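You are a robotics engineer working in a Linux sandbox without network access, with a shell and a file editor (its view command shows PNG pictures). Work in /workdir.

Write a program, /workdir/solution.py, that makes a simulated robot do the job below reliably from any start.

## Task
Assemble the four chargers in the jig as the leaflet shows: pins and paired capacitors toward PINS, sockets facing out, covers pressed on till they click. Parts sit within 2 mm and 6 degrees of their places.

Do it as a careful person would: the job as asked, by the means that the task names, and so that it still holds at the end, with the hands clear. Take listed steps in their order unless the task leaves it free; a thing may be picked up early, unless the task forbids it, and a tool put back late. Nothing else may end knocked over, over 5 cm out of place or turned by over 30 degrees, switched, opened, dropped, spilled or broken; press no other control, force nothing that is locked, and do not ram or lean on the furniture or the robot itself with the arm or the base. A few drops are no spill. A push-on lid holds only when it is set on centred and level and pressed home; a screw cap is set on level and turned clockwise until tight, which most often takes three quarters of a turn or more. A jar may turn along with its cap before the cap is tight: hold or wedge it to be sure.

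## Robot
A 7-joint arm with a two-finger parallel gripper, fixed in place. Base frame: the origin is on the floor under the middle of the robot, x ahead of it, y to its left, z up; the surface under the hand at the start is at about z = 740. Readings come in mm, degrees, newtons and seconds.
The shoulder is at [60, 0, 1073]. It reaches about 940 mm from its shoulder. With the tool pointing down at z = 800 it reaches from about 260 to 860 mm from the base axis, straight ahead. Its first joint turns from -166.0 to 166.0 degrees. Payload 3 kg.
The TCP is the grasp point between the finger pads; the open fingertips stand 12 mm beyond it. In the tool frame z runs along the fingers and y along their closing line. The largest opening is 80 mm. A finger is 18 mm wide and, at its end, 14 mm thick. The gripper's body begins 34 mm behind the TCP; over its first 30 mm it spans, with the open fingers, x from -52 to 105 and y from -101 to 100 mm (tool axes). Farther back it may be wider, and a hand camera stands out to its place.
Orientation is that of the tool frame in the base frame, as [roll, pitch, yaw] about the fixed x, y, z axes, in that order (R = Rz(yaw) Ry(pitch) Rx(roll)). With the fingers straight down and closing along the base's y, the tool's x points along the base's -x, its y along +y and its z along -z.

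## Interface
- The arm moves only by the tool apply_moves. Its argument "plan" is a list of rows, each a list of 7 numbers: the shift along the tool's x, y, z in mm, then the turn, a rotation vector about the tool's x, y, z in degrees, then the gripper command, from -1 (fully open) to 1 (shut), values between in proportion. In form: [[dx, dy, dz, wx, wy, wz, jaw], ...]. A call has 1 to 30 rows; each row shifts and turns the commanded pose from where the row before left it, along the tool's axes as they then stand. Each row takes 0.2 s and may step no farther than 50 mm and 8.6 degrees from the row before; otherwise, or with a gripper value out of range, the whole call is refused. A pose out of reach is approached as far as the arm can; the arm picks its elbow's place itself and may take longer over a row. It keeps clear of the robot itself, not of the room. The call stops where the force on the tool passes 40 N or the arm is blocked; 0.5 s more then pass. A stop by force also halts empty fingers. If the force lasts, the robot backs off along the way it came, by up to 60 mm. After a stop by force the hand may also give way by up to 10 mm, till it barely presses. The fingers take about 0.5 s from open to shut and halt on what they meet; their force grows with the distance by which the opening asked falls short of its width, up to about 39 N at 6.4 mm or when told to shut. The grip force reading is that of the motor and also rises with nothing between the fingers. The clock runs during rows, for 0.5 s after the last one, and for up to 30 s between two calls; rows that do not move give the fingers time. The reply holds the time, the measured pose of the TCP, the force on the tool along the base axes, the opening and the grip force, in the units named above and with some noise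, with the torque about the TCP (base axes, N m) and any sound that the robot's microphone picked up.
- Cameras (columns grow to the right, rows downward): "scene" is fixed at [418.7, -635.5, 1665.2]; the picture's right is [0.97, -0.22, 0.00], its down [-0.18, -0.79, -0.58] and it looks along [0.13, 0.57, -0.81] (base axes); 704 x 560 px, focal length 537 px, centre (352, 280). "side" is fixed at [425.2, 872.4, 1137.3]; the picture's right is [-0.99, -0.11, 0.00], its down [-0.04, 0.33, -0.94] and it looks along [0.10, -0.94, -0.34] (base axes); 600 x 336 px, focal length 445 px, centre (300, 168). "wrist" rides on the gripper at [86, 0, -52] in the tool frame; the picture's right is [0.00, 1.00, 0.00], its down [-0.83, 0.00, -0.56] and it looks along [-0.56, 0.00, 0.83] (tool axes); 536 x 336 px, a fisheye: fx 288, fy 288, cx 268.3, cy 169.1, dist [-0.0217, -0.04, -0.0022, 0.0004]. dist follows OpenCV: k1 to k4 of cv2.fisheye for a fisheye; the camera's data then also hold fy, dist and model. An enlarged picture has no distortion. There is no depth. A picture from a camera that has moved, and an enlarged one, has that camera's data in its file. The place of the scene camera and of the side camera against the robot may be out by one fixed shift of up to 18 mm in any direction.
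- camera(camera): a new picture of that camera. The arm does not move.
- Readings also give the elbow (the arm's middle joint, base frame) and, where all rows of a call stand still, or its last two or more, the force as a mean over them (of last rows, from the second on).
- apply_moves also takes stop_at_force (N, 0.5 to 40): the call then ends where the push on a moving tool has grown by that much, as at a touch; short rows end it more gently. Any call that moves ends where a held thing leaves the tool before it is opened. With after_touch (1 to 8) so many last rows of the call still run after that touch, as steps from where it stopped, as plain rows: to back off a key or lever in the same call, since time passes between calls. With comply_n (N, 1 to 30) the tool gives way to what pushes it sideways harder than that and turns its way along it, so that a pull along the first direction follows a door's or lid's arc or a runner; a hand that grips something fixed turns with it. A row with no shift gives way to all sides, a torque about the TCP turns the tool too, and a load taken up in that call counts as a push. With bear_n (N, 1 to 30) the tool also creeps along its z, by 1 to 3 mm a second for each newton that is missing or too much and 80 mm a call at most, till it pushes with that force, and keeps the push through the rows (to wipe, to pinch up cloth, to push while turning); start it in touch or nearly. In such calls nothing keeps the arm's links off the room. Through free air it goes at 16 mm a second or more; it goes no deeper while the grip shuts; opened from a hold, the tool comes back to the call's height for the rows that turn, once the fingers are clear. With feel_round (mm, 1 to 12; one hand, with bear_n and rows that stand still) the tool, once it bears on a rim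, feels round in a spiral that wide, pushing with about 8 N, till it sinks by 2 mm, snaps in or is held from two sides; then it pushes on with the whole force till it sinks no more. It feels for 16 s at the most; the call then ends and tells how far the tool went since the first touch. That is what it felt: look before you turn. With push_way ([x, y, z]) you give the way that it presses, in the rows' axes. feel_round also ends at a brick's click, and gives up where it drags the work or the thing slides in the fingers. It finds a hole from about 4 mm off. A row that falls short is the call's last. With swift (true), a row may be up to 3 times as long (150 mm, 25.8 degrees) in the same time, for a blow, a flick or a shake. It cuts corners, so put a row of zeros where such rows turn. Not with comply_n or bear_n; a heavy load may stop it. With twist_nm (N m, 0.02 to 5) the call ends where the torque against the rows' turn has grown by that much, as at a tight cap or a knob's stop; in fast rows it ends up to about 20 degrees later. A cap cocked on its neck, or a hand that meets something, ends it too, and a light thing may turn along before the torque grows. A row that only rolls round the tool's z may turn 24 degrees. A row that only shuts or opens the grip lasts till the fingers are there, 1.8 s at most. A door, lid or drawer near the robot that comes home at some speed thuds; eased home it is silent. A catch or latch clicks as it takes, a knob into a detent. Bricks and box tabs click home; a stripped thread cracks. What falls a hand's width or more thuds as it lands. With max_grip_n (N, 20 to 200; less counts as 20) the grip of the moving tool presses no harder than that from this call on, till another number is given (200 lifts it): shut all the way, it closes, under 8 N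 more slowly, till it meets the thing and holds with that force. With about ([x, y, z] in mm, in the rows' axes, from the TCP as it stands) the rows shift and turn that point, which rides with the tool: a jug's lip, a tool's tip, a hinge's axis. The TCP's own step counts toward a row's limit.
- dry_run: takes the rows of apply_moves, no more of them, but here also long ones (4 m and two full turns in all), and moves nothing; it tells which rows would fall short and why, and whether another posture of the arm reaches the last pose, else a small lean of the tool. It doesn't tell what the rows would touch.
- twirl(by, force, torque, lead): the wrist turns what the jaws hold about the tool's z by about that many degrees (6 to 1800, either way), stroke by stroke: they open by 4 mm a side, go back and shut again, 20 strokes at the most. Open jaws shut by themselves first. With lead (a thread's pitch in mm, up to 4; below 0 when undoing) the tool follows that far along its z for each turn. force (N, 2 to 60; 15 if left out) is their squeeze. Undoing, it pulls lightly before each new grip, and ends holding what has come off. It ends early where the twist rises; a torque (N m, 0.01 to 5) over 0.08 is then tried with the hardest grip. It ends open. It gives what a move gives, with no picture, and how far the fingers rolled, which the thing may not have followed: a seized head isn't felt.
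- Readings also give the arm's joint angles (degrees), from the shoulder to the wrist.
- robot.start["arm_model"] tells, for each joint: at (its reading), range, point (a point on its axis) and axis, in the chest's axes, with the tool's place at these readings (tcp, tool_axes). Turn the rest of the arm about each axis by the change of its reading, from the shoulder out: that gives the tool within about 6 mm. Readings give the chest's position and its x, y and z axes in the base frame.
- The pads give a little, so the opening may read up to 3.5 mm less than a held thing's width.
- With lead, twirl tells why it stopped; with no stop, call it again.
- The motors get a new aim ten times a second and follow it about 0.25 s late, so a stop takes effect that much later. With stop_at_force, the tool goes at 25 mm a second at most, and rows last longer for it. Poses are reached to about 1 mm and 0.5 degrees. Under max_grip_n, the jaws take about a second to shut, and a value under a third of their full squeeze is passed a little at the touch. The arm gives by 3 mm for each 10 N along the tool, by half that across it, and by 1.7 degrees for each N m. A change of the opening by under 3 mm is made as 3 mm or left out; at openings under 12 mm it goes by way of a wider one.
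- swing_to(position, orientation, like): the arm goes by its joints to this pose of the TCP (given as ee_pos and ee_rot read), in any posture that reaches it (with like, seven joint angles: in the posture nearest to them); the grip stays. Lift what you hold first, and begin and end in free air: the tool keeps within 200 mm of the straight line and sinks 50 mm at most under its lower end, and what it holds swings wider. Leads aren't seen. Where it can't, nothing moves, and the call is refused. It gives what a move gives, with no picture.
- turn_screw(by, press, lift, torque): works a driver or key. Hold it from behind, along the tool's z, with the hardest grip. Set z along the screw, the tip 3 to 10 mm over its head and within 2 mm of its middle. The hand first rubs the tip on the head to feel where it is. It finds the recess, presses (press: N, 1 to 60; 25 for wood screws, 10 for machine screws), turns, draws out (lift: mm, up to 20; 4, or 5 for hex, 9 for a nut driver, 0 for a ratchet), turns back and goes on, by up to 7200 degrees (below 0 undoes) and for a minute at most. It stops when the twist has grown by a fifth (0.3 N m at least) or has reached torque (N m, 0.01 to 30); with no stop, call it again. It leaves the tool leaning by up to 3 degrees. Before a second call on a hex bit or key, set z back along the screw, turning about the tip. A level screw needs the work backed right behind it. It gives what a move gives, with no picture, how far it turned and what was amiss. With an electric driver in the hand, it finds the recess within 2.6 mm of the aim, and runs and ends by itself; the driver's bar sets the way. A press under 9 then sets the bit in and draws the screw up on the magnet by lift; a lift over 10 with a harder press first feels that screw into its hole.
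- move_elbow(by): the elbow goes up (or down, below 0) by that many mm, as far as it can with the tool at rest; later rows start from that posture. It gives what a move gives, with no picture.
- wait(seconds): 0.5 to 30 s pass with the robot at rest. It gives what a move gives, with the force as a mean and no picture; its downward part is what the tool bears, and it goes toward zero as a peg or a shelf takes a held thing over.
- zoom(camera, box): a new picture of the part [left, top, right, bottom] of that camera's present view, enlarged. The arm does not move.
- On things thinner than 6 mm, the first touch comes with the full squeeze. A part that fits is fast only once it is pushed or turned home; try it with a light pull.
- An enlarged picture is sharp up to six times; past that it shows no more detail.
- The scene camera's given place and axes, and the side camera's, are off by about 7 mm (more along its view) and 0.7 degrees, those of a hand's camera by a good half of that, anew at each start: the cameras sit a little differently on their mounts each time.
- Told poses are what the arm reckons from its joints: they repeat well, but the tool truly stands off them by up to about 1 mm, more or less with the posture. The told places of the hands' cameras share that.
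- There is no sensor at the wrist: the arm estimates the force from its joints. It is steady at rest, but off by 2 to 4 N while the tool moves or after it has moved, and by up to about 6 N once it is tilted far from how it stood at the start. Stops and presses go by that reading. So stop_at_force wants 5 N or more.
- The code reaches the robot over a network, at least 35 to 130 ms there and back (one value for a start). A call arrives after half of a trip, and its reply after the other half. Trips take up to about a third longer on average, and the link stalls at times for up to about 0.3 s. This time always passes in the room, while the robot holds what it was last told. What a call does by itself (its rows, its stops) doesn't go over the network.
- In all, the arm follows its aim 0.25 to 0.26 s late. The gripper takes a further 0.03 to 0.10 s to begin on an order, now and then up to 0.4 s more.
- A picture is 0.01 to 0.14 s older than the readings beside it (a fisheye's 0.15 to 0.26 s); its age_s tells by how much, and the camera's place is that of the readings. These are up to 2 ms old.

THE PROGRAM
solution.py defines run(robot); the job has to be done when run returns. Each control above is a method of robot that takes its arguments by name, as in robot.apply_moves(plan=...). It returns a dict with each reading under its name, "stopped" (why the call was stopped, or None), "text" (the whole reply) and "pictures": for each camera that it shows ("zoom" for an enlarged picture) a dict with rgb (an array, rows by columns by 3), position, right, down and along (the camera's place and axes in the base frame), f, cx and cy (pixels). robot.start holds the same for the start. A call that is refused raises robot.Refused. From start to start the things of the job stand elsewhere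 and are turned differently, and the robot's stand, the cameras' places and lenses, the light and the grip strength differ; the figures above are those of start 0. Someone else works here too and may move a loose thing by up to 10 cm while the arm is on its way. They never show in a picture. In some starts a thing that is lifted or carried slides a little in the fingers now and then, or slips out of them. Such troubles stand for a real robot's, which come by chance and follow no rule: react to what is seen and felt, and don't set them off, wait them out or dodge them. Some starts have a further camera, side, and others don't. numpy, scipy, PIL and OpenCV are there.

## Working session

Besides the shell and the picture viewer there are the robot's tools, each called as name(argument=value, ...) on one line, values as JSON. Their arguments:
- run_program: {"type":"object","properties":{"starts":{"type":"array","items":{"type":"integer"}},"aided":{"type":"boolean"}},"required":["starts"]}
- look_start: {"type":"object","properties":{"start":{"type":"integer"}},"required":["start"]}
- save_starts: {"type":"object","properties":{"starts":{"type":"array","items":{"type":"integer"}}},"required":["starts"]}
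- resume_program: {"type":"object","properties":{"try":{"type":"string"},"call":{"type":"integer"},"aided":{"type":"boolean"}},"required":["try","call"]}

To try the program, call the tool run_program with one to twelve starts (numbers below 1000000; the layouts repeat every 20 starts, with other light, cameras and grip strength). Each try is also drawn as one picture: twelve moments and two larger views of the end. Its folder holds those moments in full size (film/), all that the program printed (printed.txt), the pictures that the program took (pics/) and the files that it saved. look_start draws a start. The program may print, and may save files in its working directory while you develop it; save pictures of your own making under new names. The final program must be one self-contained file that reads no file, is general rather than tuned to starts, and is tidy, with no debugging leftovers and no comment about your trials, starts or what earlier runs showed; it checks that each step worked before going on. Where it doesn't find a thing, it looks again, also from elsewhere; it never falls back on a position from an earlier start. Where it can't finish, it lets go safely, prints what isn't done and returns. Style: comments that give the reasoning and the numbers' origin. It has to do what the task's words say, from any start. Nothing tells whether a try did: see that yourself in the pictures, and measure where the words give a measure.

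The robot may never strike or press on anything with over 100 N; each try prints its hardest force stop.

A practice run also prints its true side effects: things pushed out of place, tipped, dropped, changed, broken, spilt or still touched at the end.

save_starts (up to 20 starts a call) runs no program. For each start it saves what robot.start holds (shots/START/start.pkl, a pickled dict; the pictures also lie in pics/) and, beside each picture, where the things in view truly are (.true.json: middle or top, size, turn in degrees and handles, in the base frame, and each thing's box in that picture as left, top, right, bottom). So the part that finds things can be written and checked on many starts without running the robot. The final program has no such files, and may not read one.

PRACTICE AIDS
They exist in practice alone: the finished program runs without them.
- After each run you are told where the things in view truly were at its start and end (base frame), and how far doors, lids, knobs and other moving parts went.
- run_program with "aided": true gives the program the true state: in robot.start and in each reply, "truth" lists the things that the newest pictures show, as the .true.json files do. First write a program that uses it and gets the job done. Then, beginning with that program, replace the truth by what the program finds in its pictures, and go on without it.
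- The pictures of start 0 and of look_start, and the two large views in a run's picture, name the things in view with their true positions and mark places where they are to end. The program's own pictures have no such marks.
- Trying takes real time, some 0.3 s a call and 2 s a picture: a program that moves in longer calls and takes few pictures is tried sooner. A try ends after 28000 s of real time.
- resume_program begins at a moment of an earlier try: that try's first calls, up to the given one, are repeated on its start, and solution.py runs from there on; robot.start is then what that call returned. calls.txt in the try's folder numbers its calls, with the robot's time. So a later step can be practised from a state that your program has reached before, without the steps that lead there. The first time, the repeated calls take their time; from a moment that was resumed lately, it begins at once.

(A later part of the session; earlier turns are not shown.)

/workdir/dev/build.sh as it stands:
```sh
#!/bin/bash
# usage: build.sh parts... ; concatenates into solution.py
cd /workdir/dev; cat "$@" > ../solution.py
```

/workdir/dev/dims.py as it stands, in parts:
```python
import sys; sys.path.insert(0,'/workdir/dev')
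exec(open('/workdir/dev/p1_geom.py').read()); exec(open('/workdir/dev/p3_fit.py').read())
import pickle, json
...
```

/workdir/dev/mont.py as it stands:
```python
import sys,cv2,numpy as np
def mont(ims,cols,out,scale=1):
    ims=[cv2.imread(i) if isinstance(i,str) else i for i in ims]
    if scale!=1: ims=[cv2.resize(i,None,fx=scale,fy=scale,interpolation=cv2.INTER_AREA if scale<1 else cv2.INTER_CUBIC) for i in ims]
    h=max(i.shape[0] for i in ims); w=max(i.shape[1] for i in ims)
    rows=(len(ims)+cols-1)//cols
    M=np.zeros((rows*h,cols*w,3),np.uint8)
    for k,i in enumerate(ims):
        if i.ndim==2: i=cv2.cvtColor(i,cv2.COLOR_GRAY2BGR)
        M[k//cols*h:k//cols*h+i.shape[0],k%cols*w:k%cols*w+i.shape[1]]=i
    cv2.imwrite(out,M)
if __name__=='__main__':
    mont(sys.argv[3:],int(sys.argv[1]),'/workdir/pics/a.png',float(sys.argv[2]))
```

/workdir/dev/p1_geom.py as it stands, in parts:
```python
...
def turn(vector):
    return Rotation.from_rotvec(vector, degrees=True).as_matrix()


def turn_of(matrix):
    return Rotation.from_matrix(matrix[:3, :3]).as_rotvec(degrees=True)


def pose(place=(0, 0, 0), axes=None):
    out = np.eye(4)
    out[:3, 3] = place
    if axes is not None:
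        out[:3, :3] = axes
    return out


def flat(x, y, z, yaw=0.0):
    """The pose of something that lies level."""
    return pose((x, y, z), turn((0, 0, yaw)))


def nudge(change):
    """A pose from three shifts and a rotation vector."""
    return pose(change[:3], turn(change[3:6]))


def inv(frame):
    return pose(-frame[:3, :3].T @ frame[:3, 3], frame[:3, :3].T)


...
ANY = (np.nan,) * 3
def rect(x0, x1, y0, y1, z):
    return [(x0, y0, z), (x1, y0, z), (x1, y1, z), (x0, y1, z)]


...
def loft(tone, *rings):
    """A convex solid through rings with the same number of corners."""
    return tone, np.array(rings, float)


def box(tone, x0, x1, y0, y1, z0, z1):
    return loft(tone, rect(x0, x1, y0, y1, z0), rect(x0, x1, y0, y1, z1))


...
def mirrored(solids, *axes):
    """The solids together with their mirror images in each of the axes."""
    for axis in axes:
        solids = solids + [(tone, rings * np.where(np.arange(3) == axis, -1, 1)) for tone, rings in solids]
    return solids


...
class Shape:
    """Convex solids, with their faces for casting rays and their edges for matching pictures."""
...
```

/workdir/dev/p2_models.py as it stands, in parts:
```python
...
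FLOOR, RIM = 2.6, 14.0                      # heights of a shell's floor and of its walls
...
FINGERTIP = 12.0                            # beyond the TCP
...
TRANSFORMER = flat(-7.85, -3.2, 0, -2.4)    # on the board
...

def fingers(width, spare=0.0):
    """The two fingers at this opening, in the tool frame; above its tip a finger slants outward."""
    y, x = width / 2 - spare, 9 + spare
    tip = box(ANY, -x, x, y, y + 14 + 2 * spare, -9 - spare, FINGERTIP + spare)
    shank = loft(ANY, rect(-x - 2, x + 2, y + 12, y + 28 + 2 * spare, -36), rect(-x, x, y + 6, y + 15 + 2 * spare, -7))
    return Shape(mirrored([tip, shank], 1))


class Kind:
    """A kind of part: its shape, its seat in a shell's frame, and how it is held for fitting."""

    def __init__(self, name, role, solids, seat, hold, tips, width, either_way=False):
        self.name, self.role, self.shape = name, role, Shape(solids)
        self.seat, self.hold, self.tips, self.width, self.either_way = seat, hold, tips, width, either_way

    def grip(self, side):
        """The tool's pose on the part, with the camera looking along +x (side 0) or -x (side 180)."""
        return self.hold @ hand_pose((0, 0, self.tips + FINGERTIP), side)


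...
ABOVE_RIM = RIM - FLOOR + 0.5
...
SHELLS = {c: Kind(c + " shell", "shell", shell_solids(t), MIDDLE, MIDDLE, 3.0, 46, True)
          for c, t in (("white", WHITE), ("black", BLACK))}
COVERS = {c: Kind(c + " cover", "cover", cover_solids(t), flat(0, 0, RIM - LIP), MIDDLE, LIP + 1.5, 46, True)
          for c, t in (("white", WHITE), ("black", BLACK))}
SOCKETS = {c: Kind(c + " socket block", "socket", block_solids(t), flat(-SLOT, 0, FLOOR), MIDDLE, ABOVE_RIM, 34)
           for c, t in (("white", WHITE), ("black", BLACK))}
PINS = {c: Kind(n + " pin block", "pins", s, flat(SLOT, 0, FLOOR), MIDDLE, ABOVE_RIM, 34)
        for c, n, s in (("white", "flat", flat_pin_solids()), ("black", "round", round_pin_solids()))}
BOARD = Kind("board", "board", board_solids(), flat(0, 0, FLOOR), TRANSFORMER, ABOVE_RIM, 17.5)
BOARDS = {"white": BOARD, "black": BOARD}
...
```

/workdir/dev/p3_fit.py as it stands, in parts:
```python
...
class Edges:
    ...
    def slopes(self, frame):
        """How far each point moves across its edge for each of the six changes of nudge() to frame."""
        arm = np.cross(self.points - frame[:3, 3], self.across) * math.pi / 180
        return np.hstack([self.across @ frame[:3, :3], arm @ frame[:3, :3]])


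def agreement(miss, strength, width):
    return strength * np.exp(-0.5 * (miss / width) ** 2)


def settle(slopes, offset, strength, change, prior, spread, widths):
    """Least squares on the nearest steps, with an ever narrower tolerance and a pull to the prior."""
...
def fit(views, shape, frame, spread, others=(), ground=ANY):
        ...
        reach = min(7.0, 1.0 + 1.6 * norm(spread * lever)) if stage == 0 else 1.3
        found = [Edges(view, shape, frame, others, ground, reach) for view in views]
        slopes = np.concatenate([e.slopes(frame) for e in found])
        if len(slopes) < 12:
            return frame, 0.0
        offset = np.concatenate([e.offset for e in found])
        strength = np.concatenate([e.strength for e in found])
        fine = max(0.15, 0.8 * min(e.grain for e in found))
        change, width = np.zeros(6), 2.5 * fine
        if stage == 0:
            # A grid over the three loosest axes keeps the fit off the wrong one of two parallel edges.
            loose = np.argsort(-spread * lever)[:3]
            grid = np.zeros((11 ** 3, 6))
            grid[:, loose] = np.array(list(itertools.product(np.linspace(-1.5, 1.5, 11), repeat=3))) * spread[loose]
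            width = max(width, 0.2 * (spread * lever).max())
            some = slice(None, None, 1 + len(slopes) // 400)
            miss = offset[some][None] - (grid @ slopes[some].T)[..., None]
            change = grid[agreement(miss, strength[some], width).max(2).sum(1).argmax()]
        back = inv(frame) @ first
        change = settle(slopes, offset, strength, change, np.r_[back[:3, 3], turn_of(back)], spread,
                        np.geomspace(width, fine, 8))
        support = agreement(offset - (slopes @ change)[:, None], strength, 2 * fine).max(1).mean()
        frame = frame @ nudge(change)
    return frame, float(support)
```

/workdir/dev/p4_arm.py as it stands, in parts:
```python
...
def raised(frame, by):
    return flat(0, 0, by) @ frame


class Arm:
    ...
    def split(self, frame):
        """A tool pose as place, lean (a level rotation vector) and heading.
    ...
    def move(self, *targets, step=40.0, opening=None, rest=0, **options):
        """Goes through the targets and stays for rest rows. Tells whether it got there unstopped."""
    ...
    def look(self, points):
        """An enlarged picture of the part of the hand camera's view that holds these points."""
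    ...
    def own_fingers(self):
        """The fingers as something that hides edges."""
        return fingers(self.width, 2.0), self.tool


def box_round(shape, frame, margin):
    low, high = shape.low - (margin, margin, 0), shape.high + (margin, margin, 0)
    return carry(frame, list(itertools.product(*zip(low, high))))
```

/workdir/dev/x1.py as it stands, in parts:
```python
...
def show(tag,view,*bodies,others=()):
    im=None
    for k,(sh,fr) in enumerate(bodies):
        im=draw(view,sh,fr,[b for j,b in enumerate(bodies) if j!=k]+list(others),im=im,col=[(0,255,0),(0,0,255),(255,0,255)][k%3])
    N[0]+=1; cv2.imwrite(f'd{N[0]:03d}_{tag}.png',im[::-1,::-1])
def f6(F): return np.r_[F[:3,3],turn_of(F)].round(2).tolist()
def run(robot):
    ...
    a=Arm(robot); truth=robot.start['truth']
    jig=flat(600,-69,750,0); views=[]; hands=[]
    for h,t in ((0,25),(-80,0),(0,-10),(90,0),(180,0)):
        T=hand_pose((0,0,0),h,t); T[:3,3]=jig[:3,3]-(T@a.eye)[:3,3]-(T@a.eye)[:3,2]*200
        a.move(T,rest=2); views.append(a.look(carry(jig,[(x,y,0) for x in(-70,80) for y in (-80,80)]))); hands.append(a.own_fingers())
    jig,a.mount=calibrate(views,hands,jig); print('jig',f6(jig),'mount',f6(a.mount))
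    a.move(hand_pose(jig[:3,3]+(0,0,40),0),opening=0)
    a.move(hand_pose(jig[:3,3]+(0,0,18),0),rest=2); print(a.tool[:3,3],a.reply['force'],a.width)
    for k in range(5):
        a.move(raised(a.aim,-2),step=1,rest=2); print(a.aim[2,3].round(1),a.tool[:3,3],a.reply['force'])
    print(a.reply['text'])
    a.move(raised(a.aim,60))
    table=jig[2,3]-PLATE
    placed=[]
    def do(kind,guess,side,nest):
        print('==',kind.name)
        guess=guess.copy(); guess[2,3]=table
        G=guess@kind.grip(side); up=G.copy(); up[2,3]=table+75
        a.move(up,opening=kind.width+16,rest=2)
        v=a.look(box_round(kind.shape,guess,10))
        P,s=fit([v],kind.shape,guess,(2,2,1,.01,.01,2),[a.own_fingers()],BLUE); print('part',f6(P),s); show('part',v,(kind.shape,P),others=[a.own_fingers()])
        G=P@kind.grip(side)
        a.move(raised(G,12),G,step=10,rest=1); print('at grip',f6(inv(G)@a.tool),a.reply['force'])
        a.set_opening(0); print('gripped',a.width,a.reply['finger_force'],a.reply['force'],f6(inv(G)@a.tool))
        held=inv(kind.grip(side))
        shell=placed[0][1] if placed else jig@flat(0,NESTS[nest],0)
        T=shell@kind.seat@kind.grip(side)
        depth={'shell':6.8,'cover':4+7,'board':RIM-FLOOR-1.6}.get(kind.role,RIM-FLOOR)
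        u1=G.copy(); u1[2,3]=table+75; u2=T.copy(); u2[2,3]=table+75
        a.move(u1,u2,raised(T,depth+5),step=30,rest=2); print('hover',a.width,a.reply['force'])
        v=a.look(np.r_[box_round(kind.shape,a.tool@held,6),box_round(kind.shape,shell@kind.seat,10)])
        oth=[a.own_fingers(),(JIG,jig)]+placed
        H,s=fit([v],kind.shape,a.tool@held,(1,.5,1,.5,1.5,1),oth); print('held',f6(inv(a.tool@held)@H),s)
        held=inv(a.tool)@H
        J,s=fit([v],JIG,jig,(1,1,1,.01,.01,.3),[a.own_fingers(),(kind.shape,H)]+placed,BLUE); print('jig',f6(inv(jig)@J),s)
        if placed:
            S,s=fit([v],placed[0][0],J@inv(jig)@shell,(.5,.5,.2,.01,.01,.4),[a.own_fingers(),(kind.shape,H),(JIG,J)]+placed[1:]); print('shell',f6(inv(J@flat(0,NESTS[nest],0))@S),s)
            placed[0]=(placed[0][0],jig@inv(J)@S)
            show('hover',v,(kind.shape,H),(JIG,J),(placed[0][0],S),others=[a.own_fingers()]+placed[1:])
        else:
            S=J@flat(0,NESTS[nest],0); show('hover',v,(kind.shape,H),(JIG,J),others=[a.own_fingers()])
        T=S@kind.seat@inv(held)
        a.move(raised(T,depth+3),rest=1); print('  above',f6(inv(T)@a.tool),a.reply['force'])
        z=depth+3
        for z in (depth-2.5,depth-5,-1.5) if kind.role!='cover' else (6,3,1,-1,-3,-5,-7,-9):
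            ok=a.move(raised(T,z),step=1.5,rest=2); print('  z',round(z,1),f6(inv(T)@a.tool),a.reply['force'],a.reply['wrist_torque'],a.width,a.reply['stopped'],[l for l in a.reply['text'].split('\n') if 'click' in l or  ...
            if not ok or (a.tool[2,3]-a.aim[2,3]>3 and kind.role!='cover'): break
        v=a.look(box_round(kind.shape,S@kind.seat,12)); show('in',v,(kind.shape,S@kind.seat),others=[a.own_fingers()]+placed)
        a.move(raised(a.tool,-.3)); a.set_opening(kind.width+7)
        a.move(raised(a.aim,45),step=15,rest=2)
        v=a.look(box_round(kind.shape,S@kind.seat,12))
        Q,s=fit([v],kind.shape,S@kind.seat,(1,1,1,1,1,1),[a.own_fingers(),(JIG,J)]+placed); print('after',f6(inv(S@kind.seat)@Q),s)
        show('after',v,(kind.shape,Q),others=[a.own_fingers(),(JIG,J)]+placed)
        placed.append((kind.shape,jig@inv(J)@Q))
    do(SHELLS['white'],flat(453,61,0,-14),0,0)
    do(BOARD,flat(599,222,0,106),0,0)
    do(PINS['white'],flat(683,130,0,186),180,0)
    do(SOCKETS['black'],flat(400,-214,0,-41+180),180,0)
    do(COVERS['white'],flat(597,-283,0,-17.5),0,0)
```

View /workdir/pics/a.png

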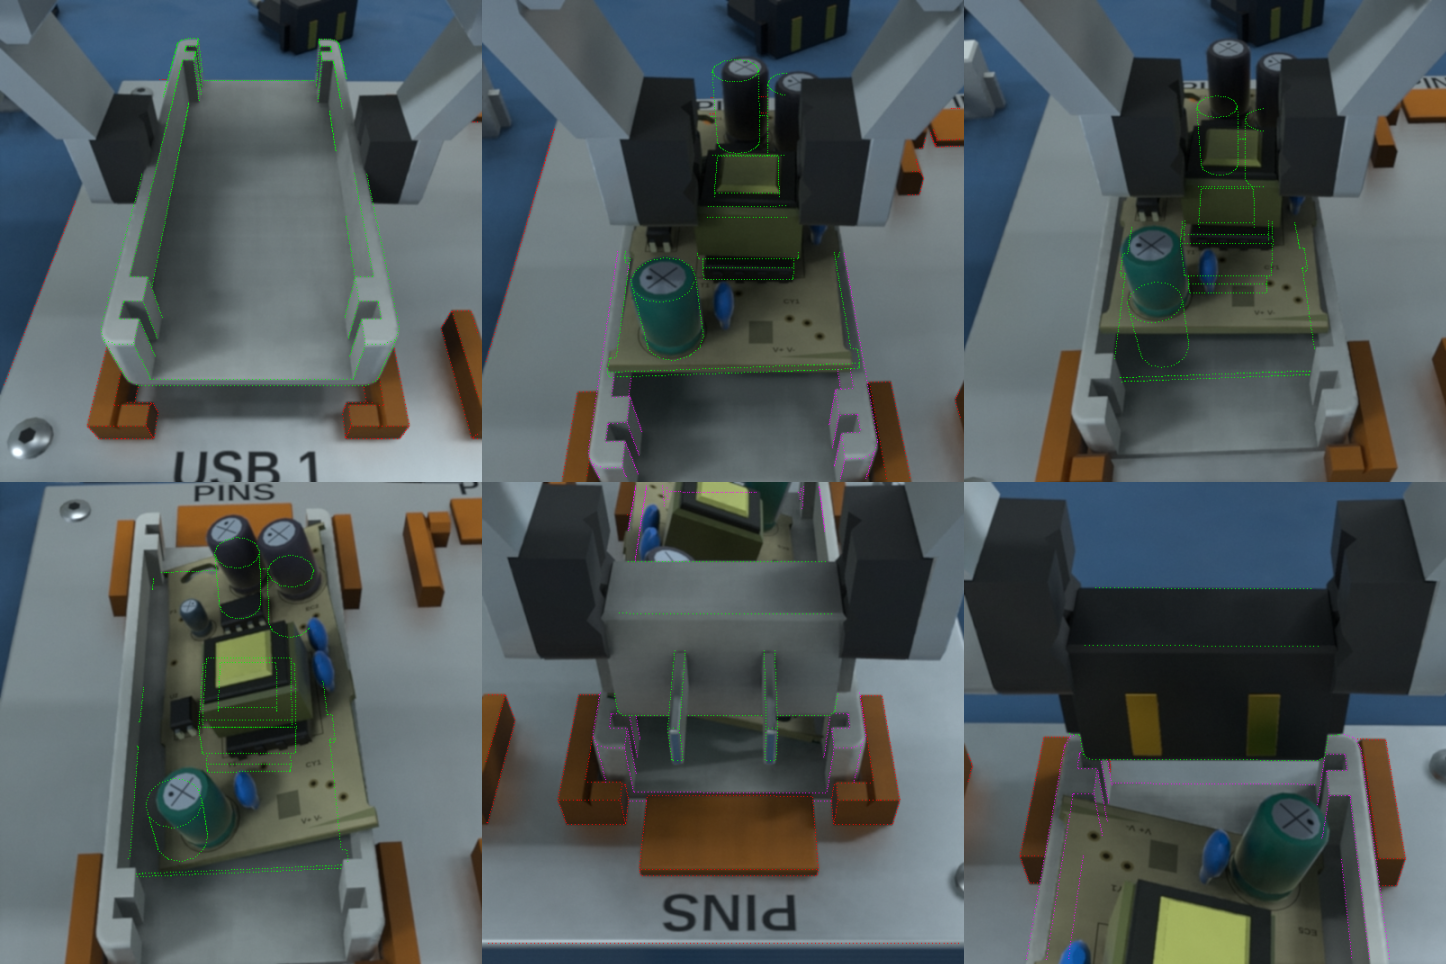

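```bash
cd /workdir/dev; python3 - <<'E'
s=open('p3_fit.py').read()
a=s.index("        change, width = np.zeros(6), 2.5 * fine"); b=s.index("        frame = frame @ nudge(change)")
s=s[:a]+'''        back = inv(frame) @ first
        prior = np.r_[back[:3, 3], turn_of(back)]
        starts, width = np.zeros((1, 6)), 2.5 * fine
        if stage == 0:
            # Many starts keep the fit off the wrong one of two parallel edges.
            width = max(width, 0.3 * (spread * lever).max())
            some = slice(None, None, 1 + len(slopes) // 250)
            miss = offset[some][None] - (SCATTER * spread @ slopes[some].T)[..., None]
            ranks = np.argsort(-agreement(miss, strength[some], width).max(2).sum(1))
            starts = np.vstack([starts, SCATTER[ranks[:10]] * spread])
        ends = [settle(slopes, offset, strength, s, prior, spread, np.geomspace(width, fine, 8)) for s in starts]
        scores = [agreement(offset - (slopes @ e)[:, None], strength, 2 * fine).max(1).mean() for e in ends]
        change, support = ends[int(np.argmax(scores))], max(scores)
'''+s[b:]
s=s.replace('''def agreement(''','''SCATTER = np.random.default_rng(0).normal(size=(1500, 6))


def agreement(''')
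open('p3_fit.py','w').write(s)
s=open('p2_models.py').read()
a=s.index("def fingers("); b=s.index("class Kind")
s=s[:a]+'''def fingers(width):
    """The two fingers at this opening, in the tool frame; above its tip a finger slants outward."""
    y = width / 2
    tip = box(ANY, -10, 10, y + 0.7, y + 15, -10, FINGERTIP + 0.8)
    shank = loft(ANY, rect(-13, 13, y + 13, y + 30, -36), rect(-10, 10, y + 6, y + 16, -6))
    return Shape(mirrored([tip, shank], 1))


'''+s[b:]
s=s.replace("flat(0, 0, FLOOR), TRANSFORMER, ABOVE_RIM","flat(0, 0, FLOOR), flat(-7.85, -3.2, 0), ABOVE_RIM")
open('p2_models.py','w').write(s)
s=open('p4_arm.py').read()
s=s.replace("fingers(self.width, 2.0)","fingers(self.width)")
open('p4_arm.py','w').write(s)
s=open('x1.py').read()
s=s.replace("placed=[]\n","PL={0:[],1:[],2:[],3:[]}\n").replace("        print('==',kind.name)\n","        print('==',kind.name); placed=PL[nest]\n")
s=s.replace("""    for k in range(5):
        a.move(raised(a.aim,-2),step=1,rest=2); print(a.aim[2,3].round(1),a.tool[:3,3],a.reply['force'])
    print(a.reply['text'])
""","")
s=s.replace("raised(T,depth+5),step=30","raised(T,depth+7),step=30").replace("(1,.5,1,.5,1.5,1),oth","(1,.6,1,.5,1.5,1),oth")
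a=s.index("        a.move(raised(T,depth+3),rest=1)"); b=s.index("        v=a.look(box_round(kind.shape,S@kind.seat,12)); show('in'")
s=s[:a]+'''        bias=np.zeros(6)
        def aimat(z): 
            G=raised(T,z); return pose(G[:3,3]+bias[:3],turn(bias[3:])@G[:3,:3])
        for z in (depth+5.5,depth+4,depth+2.5,depth+1):
            a.move(aimat(z),rest=1); G=raised(T,z); e=np.r_[G[:3,3]-a.tool[:3,3],turn_of(G@inv(a.tool))]; print('  servo',e,bias)
            bias+=e*(1,1,0,0,0,1)*0.9
        for z in (depth-2,depth-4,-1.2) if kind.role!='cover' else (6,3,1,-1,-3,-5,-7,-9):
            ok=a.move(aimat(z),step=1.5,rest=2); print('  z',round(z,1),f6(inv(T)@a.tool),a.reply['force'],a.reply['wrist_torque'],a.width,a.reply['stopped'],[l for l in a.reply['text'].split('\\n') if 'click' in l or 'sound' in l])
            if a.tool[2,3]-a.aim[2,3]>1.2 and z>0 and kind.role!='cover':
                a.move(a.aim,rest=2,bear_n=10,feel_round=3); print(a.reply['text'].split('chest')[0],a.reply['stopped']); print('  felt',f6(inv(T)@a.tool)); a.aim=a.tool; break
            if not ok: break
'''+s[b:]
s=s[:s.index("    do(SHELLS['white']")]+'''    do(SHELLS['white'],flat(453,61,0,-14),0,0)
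    do(SHELLS['black'],flat(749,193,0,94),0,2)
    do(BOARD,flat(599,222,0,106),0,0)
    do(BOARD,flat(534,313,0,169),180,2)
    do(PINS['white'],flat(683,130,0,186),180,0)
    do(PINS['black'],flat(735.5,-212,0,-86),0,2)
    do(SOCKETS['black'],flat(400,-214,0,-41+180),180,0)
    do(SOCKETS['black'],flat(807,-158,0,78),0,2)
    do(COVERS['white'],flat(597,-283,0,-17.5),0,0)
'''
open('x1.py','w').write(s)
E
./build.sh p1_geom.py p2_models.py p3_fit.py p4_arm.py p5_calib.py x1.py
```

```text
(no output)
```

run_program(starts=[0], aided=true)

```text
start 0: the program ran to its end; ended at 276 s after 182 calls; force stops 1, the hardest at 40 N; side effects: none; picture: runs/009_start0/film.png
truly, at the start (base frame, mm): white lower shell middle [453.0, 61.0, 747.0], turned -104.0 degrees; charger board middle [600.0, 221.0, 749.0], turned 16.0 degrees; flat pin block middle [676.0, 129.0, 749.0], turned 96.0 degrees; white socket block middle [840.0, 176.0, 749.0], turned -115.0 degrees; white lower shell middle [467.0, 188.0, 747.0], turned -60.0 degrees; charger board middle [469.0, -426.0, 749.0], turned -84.0 degrees; flat pin block middle [829.0, -106.0, 749.0], turned 112.0 degrees; white socket block middle [837.0, 57.0, 749.0], turned 65.0 degrees; black lower shell middle [724.0, 338.0, 747.0], turned -51.0 degrees; charger board middle [534.0, 313.0, 749.0], turned 79.0 degrees; round pin block middle [755.0, 22.0, 749.0], turned -56.0 degrees; black socket block middle [807.0, -158.0, 749.0], turned 168.0 degrees; black lower shell middle [749.0, 193.0, 747.0], turned 4.0 degrees; charger board middle [751.0, -445.0, 749.0], turned -157.0 degrees; round pin block middle [737.0, -231.0, 749.0], turned -176.0 degrees; black socket block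 middle [400.0, -214.0, 749.0], turned -131.0 degrees
truly, at the end (base frame, mm): white lower shell middle [600.0, 39.0, 757.0], turned -90.0 degrees; charger board middle [600.0, 39.0, 761.0], turned -90.0 degrees; flat pin block middle [653.0, 39.0, 762.0], turned -90.0 degrees; white socket block middle [840.0, 176.0, 749.0], turned -115.0 degrees; white lower shell middle [467.0, 188.0, 747.0], turned -60.0 degrees; charger board middle [469.0, -426.0, 749.0], turned -84.0 degrees; flat pin block middle [829.0, -106.0, 749.0], turned 112.0 degrees; white socket block middle [837.0, 57.0, 749.0], turned 65.0 degrees; black lower shell middle [724.0, 338.0, 747.0], turned -51.0 degrees; charger board middle [600.0, -106.0, 761.0], turned -90.0 degrees; round pin block middle [755.0, 22.0, 749.0], turned -56.0 degrees; black socket block middle [555.0, -106.0, 762.0], turned 91.0 degrees; black lower shell middle [600.0, -106.0, 757.0], turned -90.0 degrees; charger board middle [751.0, -445.0, 749.0], turned -157.0 degrees; round pin block middle [665.0, -105.0, 762.0], turned -90.0 degrees; black socket block middle [554.0, 39.0, 762.0], turned 91.0 degrees
.3, -0.0, -0.1, -0.23]
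hover 33.1 [-0.2, 0.8, -1.0]
held [-0.24, -0.48, 0.46, 0.12, 0.85, 0.17] 0.6746749711028286
jig [0.16, 0.08, 0.06, -0.0, 0.0, 0.06] 0.7852240514052493
shell [-0.13, -0.02, -0.13, 0.09, -0.18, 0.19] 0.5691313389221584
  servo [ 0.85  0.16 -0.33 -0.03 -0.03 -0.26] [0. 0. 0. 0. 0. 0.]
  servo [-0.25  0.26 -0.73 -0.03 -0.03  0.24] [ 0.77  0.14  0.    0.    0.   -0.24]
  servo [-0.35  0.36 -0.83 -0.03  0.07  0.24] [ 0.54  0.37  0.    0.    0.   -0.02]
  servo [ 0.15  0.16 -0.53 -0.03 -0.03 -0.26] [0.23 0.7  0.   0.   0.   0.19]
  z 9.4 [-0.03, -0.06, -10.43, -0.04, 0.03, -0.26] [0.1, 0.2, 1.0] [-0.03, 0.13, 0.09] 33.1 None []
  z 7.4 [0.1, 0.24, -8.23, -0.04, -0.07, -0.26] [-0.2, -0.3, 1.3] [0.08, 0.06, 0.18] 33.1 None []
  z -1.2 [0.24, 0.14, -0.74, -0.04, 0.03, -0.26] [-1.1, -0.4, 2.4] [0.09, -0.04, 0.1] 33.1 None []
after [-0.44, 0.57, 0.45, -0.26, 0.86, 0.3] 0.694975668228627
== white cover
part [596.6, -282.96, 739.43, -0.0, 0.0, -17.37] 0.6663309270872286
at grip [-0.26, -0.17, -0.37, -0.0, -0.0, 0.03] [0.0, -0.5, 0.0]
gripped 45.1 38.8 [-0.2, -0.5, -0.1] [-0.17, -0.2, -0.17, -0.1, -0.0, 0.03]
hover 45.1 [0.6, 1.2, -0.2]
held [-0.62, -0.51, -0.07, -0.18, 0.26, 0.06] 0.6855381806643823
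jig [0.31, -0.14, 0.19, 0.0, 0.0, 0.0] 0.9003173831902388
shell [-0.43, -0.46, -0.09, 0.06, 0.02, 0.08] 0.6565215885572633
  servo [ 0.88 -0.09 -0.8   0.04 -0.25 -0.21] [0. 0. 0. 0. 0. 0.]
  servo [-0.32  0.51 -1.    0.04 -0.25 -0.21] [ 0.79 -0.08  0.    0.    0.   -0.19]
  servo [ 0.58 -0.09 -1.1   0.04 -0.25  0.29] [ 0.5   0.38  0.    0.    0.   -0.38]
  servo [-0.52  0.21 -1.    0.04 -0.25  0.29] [ 1.01  0.3   0.    0.    0.   -0.12]
  z 6 [-0.35, 0.01, -6.99, 0.04, 0.25, -0.21] [0.3, -0.3, -0.8] [0.03, 0.06, 0.22] 45.1 None []
  z 3 [0.36, 0.2, -3.3, 0.04, 0.25, -0.21] [0.3, -0.9, 0.7] [0.14, 0.06, 0.12] 45.1 None []
  z 1 [0.46, 0.5, -1.9, 0.04, 0.25, -0.21] [0.3, -0.5, 0.9] [0.18, 0.01, 0.17] 45.1 None []
  z -1 [-0.04, 0.59, -1.69, 0.04, 0.15, -0.21] [-0.3, -0.9, 5.3] [0.2, 0.03, 0.19] 45.1 None []
  z -3 [-0.83, 0.09, -1.49, 0.04, 0.15, -0.11] [-1.4, -1.2, 9.9] [0.18, 0.08, 0.18] 45.1 None []
  z -5 [-1.23, 0.08, -1.39, 0.04, 0.05, -0.11] [-1.5, -1.3, 14.0] [0.16, 0.08, 0.18] 45.1 None []
  z -7 [-1.33, -0.02, -1.19, 0.04, -0.05, -0.21] [-3.4, 0.0, 18.6] [0.18, 0.07, 0.2] 45.1 None []
  z -9 [-0.43, 0.19, -0.69, 0.04, 0.15, -0.11] [-5.4, -1.4, 20.8] [0.21, 0.24, 0.16] 45.1 None []
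after [-0.2, 0.93, 0.69, -0.03, -0.48, 0.03] 0.6147607824892966
```

```bash
cd /workdir; grep -v -E "^(part|at grip|hover|jig|$|  servo|joint|elbow|wrist_t|finger_f|time|ee_)" runs/009_start0/printed.txt | head -75| cut -c1-200; ls runs/009_start0/d*|tail -22 | xargs -n1 basename | tr '\n' ' '; python3 dev/mont.py 3 0.9 runs/009_start0/d0{14,22,30,34,35,36}_*.png
```

```text
[599.6 -70.  767.9] [-0.4, -0.2, 0.8] 0.0
== white shell
gripped 45.1 38.8 [-0.5, -0.3, 0.9] [0.08, 0.62, 0.05, 0.1, 0.2, 0.1]
held [0.17, -0.41, 0.02, 0.1, -0.07, 0.09] 0.7430137507907894
  z 4.8 [0.37, -0.34, -4.65, -0.1, 0.04, -0.2] [0.6, 0.0, 0.7] [-0.08, 0.17, 0.04] 45.1 None []
  z 2.8 [0.47, -0.33, -2.75, -0.1, 0.04, -0.2] [0.3, -0.3, 1.0] [-0.11, 0.13, 0.1] 45.1 None []
  z -1.2 [0.17, -0.23, 0.15, -0.0, 0.04, -0.2] [-0.6, -0.5, 4.3] [-0.04, 0.06, 0.11] 45.1 None []
after [0.13, 0.07, -0.11, 0.06, 0.02, -0.14] 0.8030195585672865
== black shell
gripped 45.1 38.9 [-0.2, -1.4, -0.6] [0.41, -0.52, -0.02, -0.2, 0.1, 0.26]
held [0.62, -0.3, -0.17, -0.23, 0.22, 0.34] 0.73065577825585
  z 4.8 [-0.66, 0.45, -4.01, -0.18, 0.12, 0.2] [-1.5, 1.0, 0.7] [-0.03, -0.16, 0.17] 45.1 None []
  z 2.8 [-0.66, 0.34, -2.91, -0.18, 0.12, 0.2] [-1.2, 1.1, 1.0] [-0.04, -0.13, 0.19] 45.1 None []
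  z -1.2 [-0.54, 0.43, 0.29, -0.08, 0.22, 0.2] [-1.7, 1.0, 3.3] [0.04, -0.12, 0.26] 45.1 None []
after [0.12, -0.44, 0.09, 0.09, -0.18, 0.1] 0.7577842863453751
== board
gripped 17.3 39.0 [0.5, -0.9, 0.2] [0.05, -0.54, -0.09, 0.1, 0.2, 0.16]
held [0.51, -0.47, -0.74, 0.03, -0.23, 0.33] 0.527736133294539
shell [0.05, 0.27, -0.22, 0.06, 0.02, 0.06] 0.7349731694046232
  z 7.8 [-0.19, 0.34, -7.68, 0.02, -0.15, -0.19] [0.9, -0.4, 0.2] [-0.05, 0.08, 0.17] 17.3 None []
  z 5.8 [0.01, 0.34, -5.97, 0.02, -0.15, -0.19] [1.0, -0.4, -0.1] [-0.04, 0.09, 0.15] 17.3 None []
  z -1.2 [0.18, 0.24, 0.63, -0.08, -0.15, -0.19] [0.4, 1.2, 2.8] [-0.12, 0.1, 0.2] 17.3 None []
after [-0.45, 0.15, -0.33, -0.01, -0.2, 0.06] 0.5298902194148798
== board
gripped 17.3 38.8 [-0.8, -1.3, -0.1] [-0.8, 1.13, 0.15, 0.0, 0.0, 0.06]
held [0.3, -0.24, 0.24, 0.05, -0.76, 0.42] 0.6296123587076624
shell [0.06, -0.49, -0.14, 0.09, -0.18, 0.17] 0.7568367722691305
  z 7.8 [-0.15, -0.39, -7.57, -0.13, 0.08, 0.03] [0.8, 0.5, 0.2] [-0.03, 0.07, 0.09] 17.3 None []
  z 5.8 [-0.14, -0.39, -6.27, -0.13, 0.08, 0.03] [0.3, 0.7, 0.4] [-0.05, 0.07, 0.05] 17.3 None []
  z -1.2 [0.62, -0.08, -0.38, -0.33, 0.48, 0.03] [0.5, 0.0, 5.0] [-0.17, -0.17, 0.24] 17.3 None []
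after [-0.07, -0.48, 0.1, -0.21, 0.32, -0.23] 0.648426559374723
== flat pin block
gripped 32.9 38.8 [-1.7, 0.2, 0.2] [-0.22, 0.32, -1.24, -0.0, -0.3, -0.12]
held [-0.14, -0.31, -0.72, 0.05, -0.72, -0.12] 0.6484723411797092
shell [0.07, 0.17, -0.18, 0.06, 0.02, -0.08] 0.7353930383696884
  z 9.4 [-0.57, 0.54, -10.84, -0.01, 0.14, 0.05] [-0.1, 0.5, 1.3] [-0.04, 0.11, 0.14] 32.9 None []
force: [2.1, 1.6, 0.1]
mean force: [0.09, 0.19, 5.98]
width: 32.9
the tool went since the first touch: [-1.2, -1.5, 0.2]
 stopped in row 3: it sank and bears again, or is held from two sides; the commanded pose is now the measured one
  felt [-0.64, 1.14, -0.34, 0.09, 0.94, -0.45]
after [-0.57, -1.03, 0.02, 0.02, -0.34, 0.25] 0.7847615039306413
== round pin block
gripped 33.1 39.5 [-1.0, 0.7, 0.3] [-0.2, 0.15, 0.09, 0.1, 0.2, -0.27]
held [-1.0, -0.61, 0.05, -0.29, 0.19, -0.07] 0.6382932003319242
shell [-0.09, -0.57, -0.13, 0.09, -0.18, 0.16] 0.6811121069391295
  z 9.4 [0.04, 0.0, -9.55, -0.03, 0.17, -0.03] [0.7, 0.2, 0.1] [-0.03, 0.01, 0.1] 33.1 None []
  z 7.4 [0.26, -0.41, -7.46, -0.03, 0.17, -0.03] [0.2, 0.4, -1.0] [0.0, 0.05, 0.14] 33.1 None []
  z -1.2 [-0.2, -0.17, 0.05, 0.07, 0.17, -0.03] [-0.1, 0.3, 1.7] [-0.06, 0.02, 0.18] 33.1 None []
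after [-0.2, 0.44, 0.02, -0.19, 1.1, 0.04] 0.5923944305303159
== black socket block
gripped 32.9 39.0 [-1.9, 0.3, 1.0] [-0.02, 0.22, -0.51, 0.1, -0.0, -0.15]
held [-0.14, -0.07, -0.42, -0.02, -0.71, -0.17] 0.6472780248536172
shell [-0.56, -0.41, -0.08, 0.06, 0.02, 0.09] 0.7900788016381884
  z 9.4 [-0.13, 0.39, -9.76, -0.18, 0.12, -0.05] [0.8, 0.1, 0.4] [0.03, 0.21, 0.03] 32.9 None []
  z 7.4 [0.2, 0.3, -7.37, -0.28, 0.12, -0.05] [0.5, -0.8, 0.4] [0.0, 0.22, 0.04] 32.9 None []
  z -1.2 [0.1, -0.1, -0.17, -0.18, 0.12, -0.05] [0.5, 0.1, 3.6] [-0.02, 0.24, 0.15] 32.9 None []
after [0.1, -0.25, 0.2, -0.15, -0.45, 0.08] 0.7320373021073974
== black socket block
gripped 33.1 39.1 [1.4, 0.1, -0.2] [0.08, 0.64, -0.3, -0.0, -0.1, -0.23]
held [-0.24, -0.48, 0.46, 0.12, 0.85, 0.17] 0.6746749711028286
shell [-0.13, -0.02, -0.13, 0.09, -0.18, 0.19] 0.5691313389221584
  z 9.4 [-0.03, -0.06, -10.43, -0.04, 0.03, -0.26] [0.1, 0.2, 1.0] [-0.03, 0.13, 0.09] 33.1 None []
  z 7.4 [0.1, 0.24, -8.23, -0.04, -0.07, -0.26] [-0.2, -0.3, 1.3] [0.08, 0.06, 0.18] 33.1 None []
  z -1.2 [0.24, 0.14, -0.74, -0.04, 0.03, -0.26] [-1.1, -0.4, 2.4] [0.09, -0.04, 0.1] 33.1 None []
after [-0.44, 0.57, 0.45, -0.26, 0.86, 0.3] 0.694975668228627
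== white cover
gripped 45.1 38.8 [-0.2, -0.5, -0.1] [-0.17, -0.2, -0.17, -0.1, -0.0, 0.03]
held [-0.62, -0.51, -0.07, -0.18, 0.26, 0.06] 0.6855381806643823
shell [-0.43, -0.46, -0.09, 0.06, 0.02, 0.08] 0.6565215885572633
  z 6 [-0.35, 0.01, -6.99, 0.04, 0.25, -0.21] [0.3, -0.3, -0.8] [0.03, 0.06, 0.22] 45.1 None []
  z 3 [0.36, 0.2, -3.3, 0.04, 0.25, -0.21] [0.3, -0.9, 0.7] [0.14, 0.06, 0.12] 45.1 None []
  z 1 [0.46, 0.5, -1.9, 0.04, 0.25, -0.21] [0.3, -0.5, 0.9] [0.18, 0.01, 0.17] 45.1 None []
  z -1 [-0.04, 0.59, -1.69, 0.04, 0.15, -0.21] [-0.3, -0.9, 5.3] [0.2, 0.03, 0.19] 45.1 None []
d015_in.png d016_after.png d017_part.png d018_hover.png d019_in.png d020_after.png d021_part.png d022_hover.png d023_in.png d024_after.png d025_part.png d026_hover.png d027_in.png d028_after.png d029_part.png d030_hover.png d031_in.png d032_after.png d033_part.png d034_hover.png d035_in.png d036_after.png 
```

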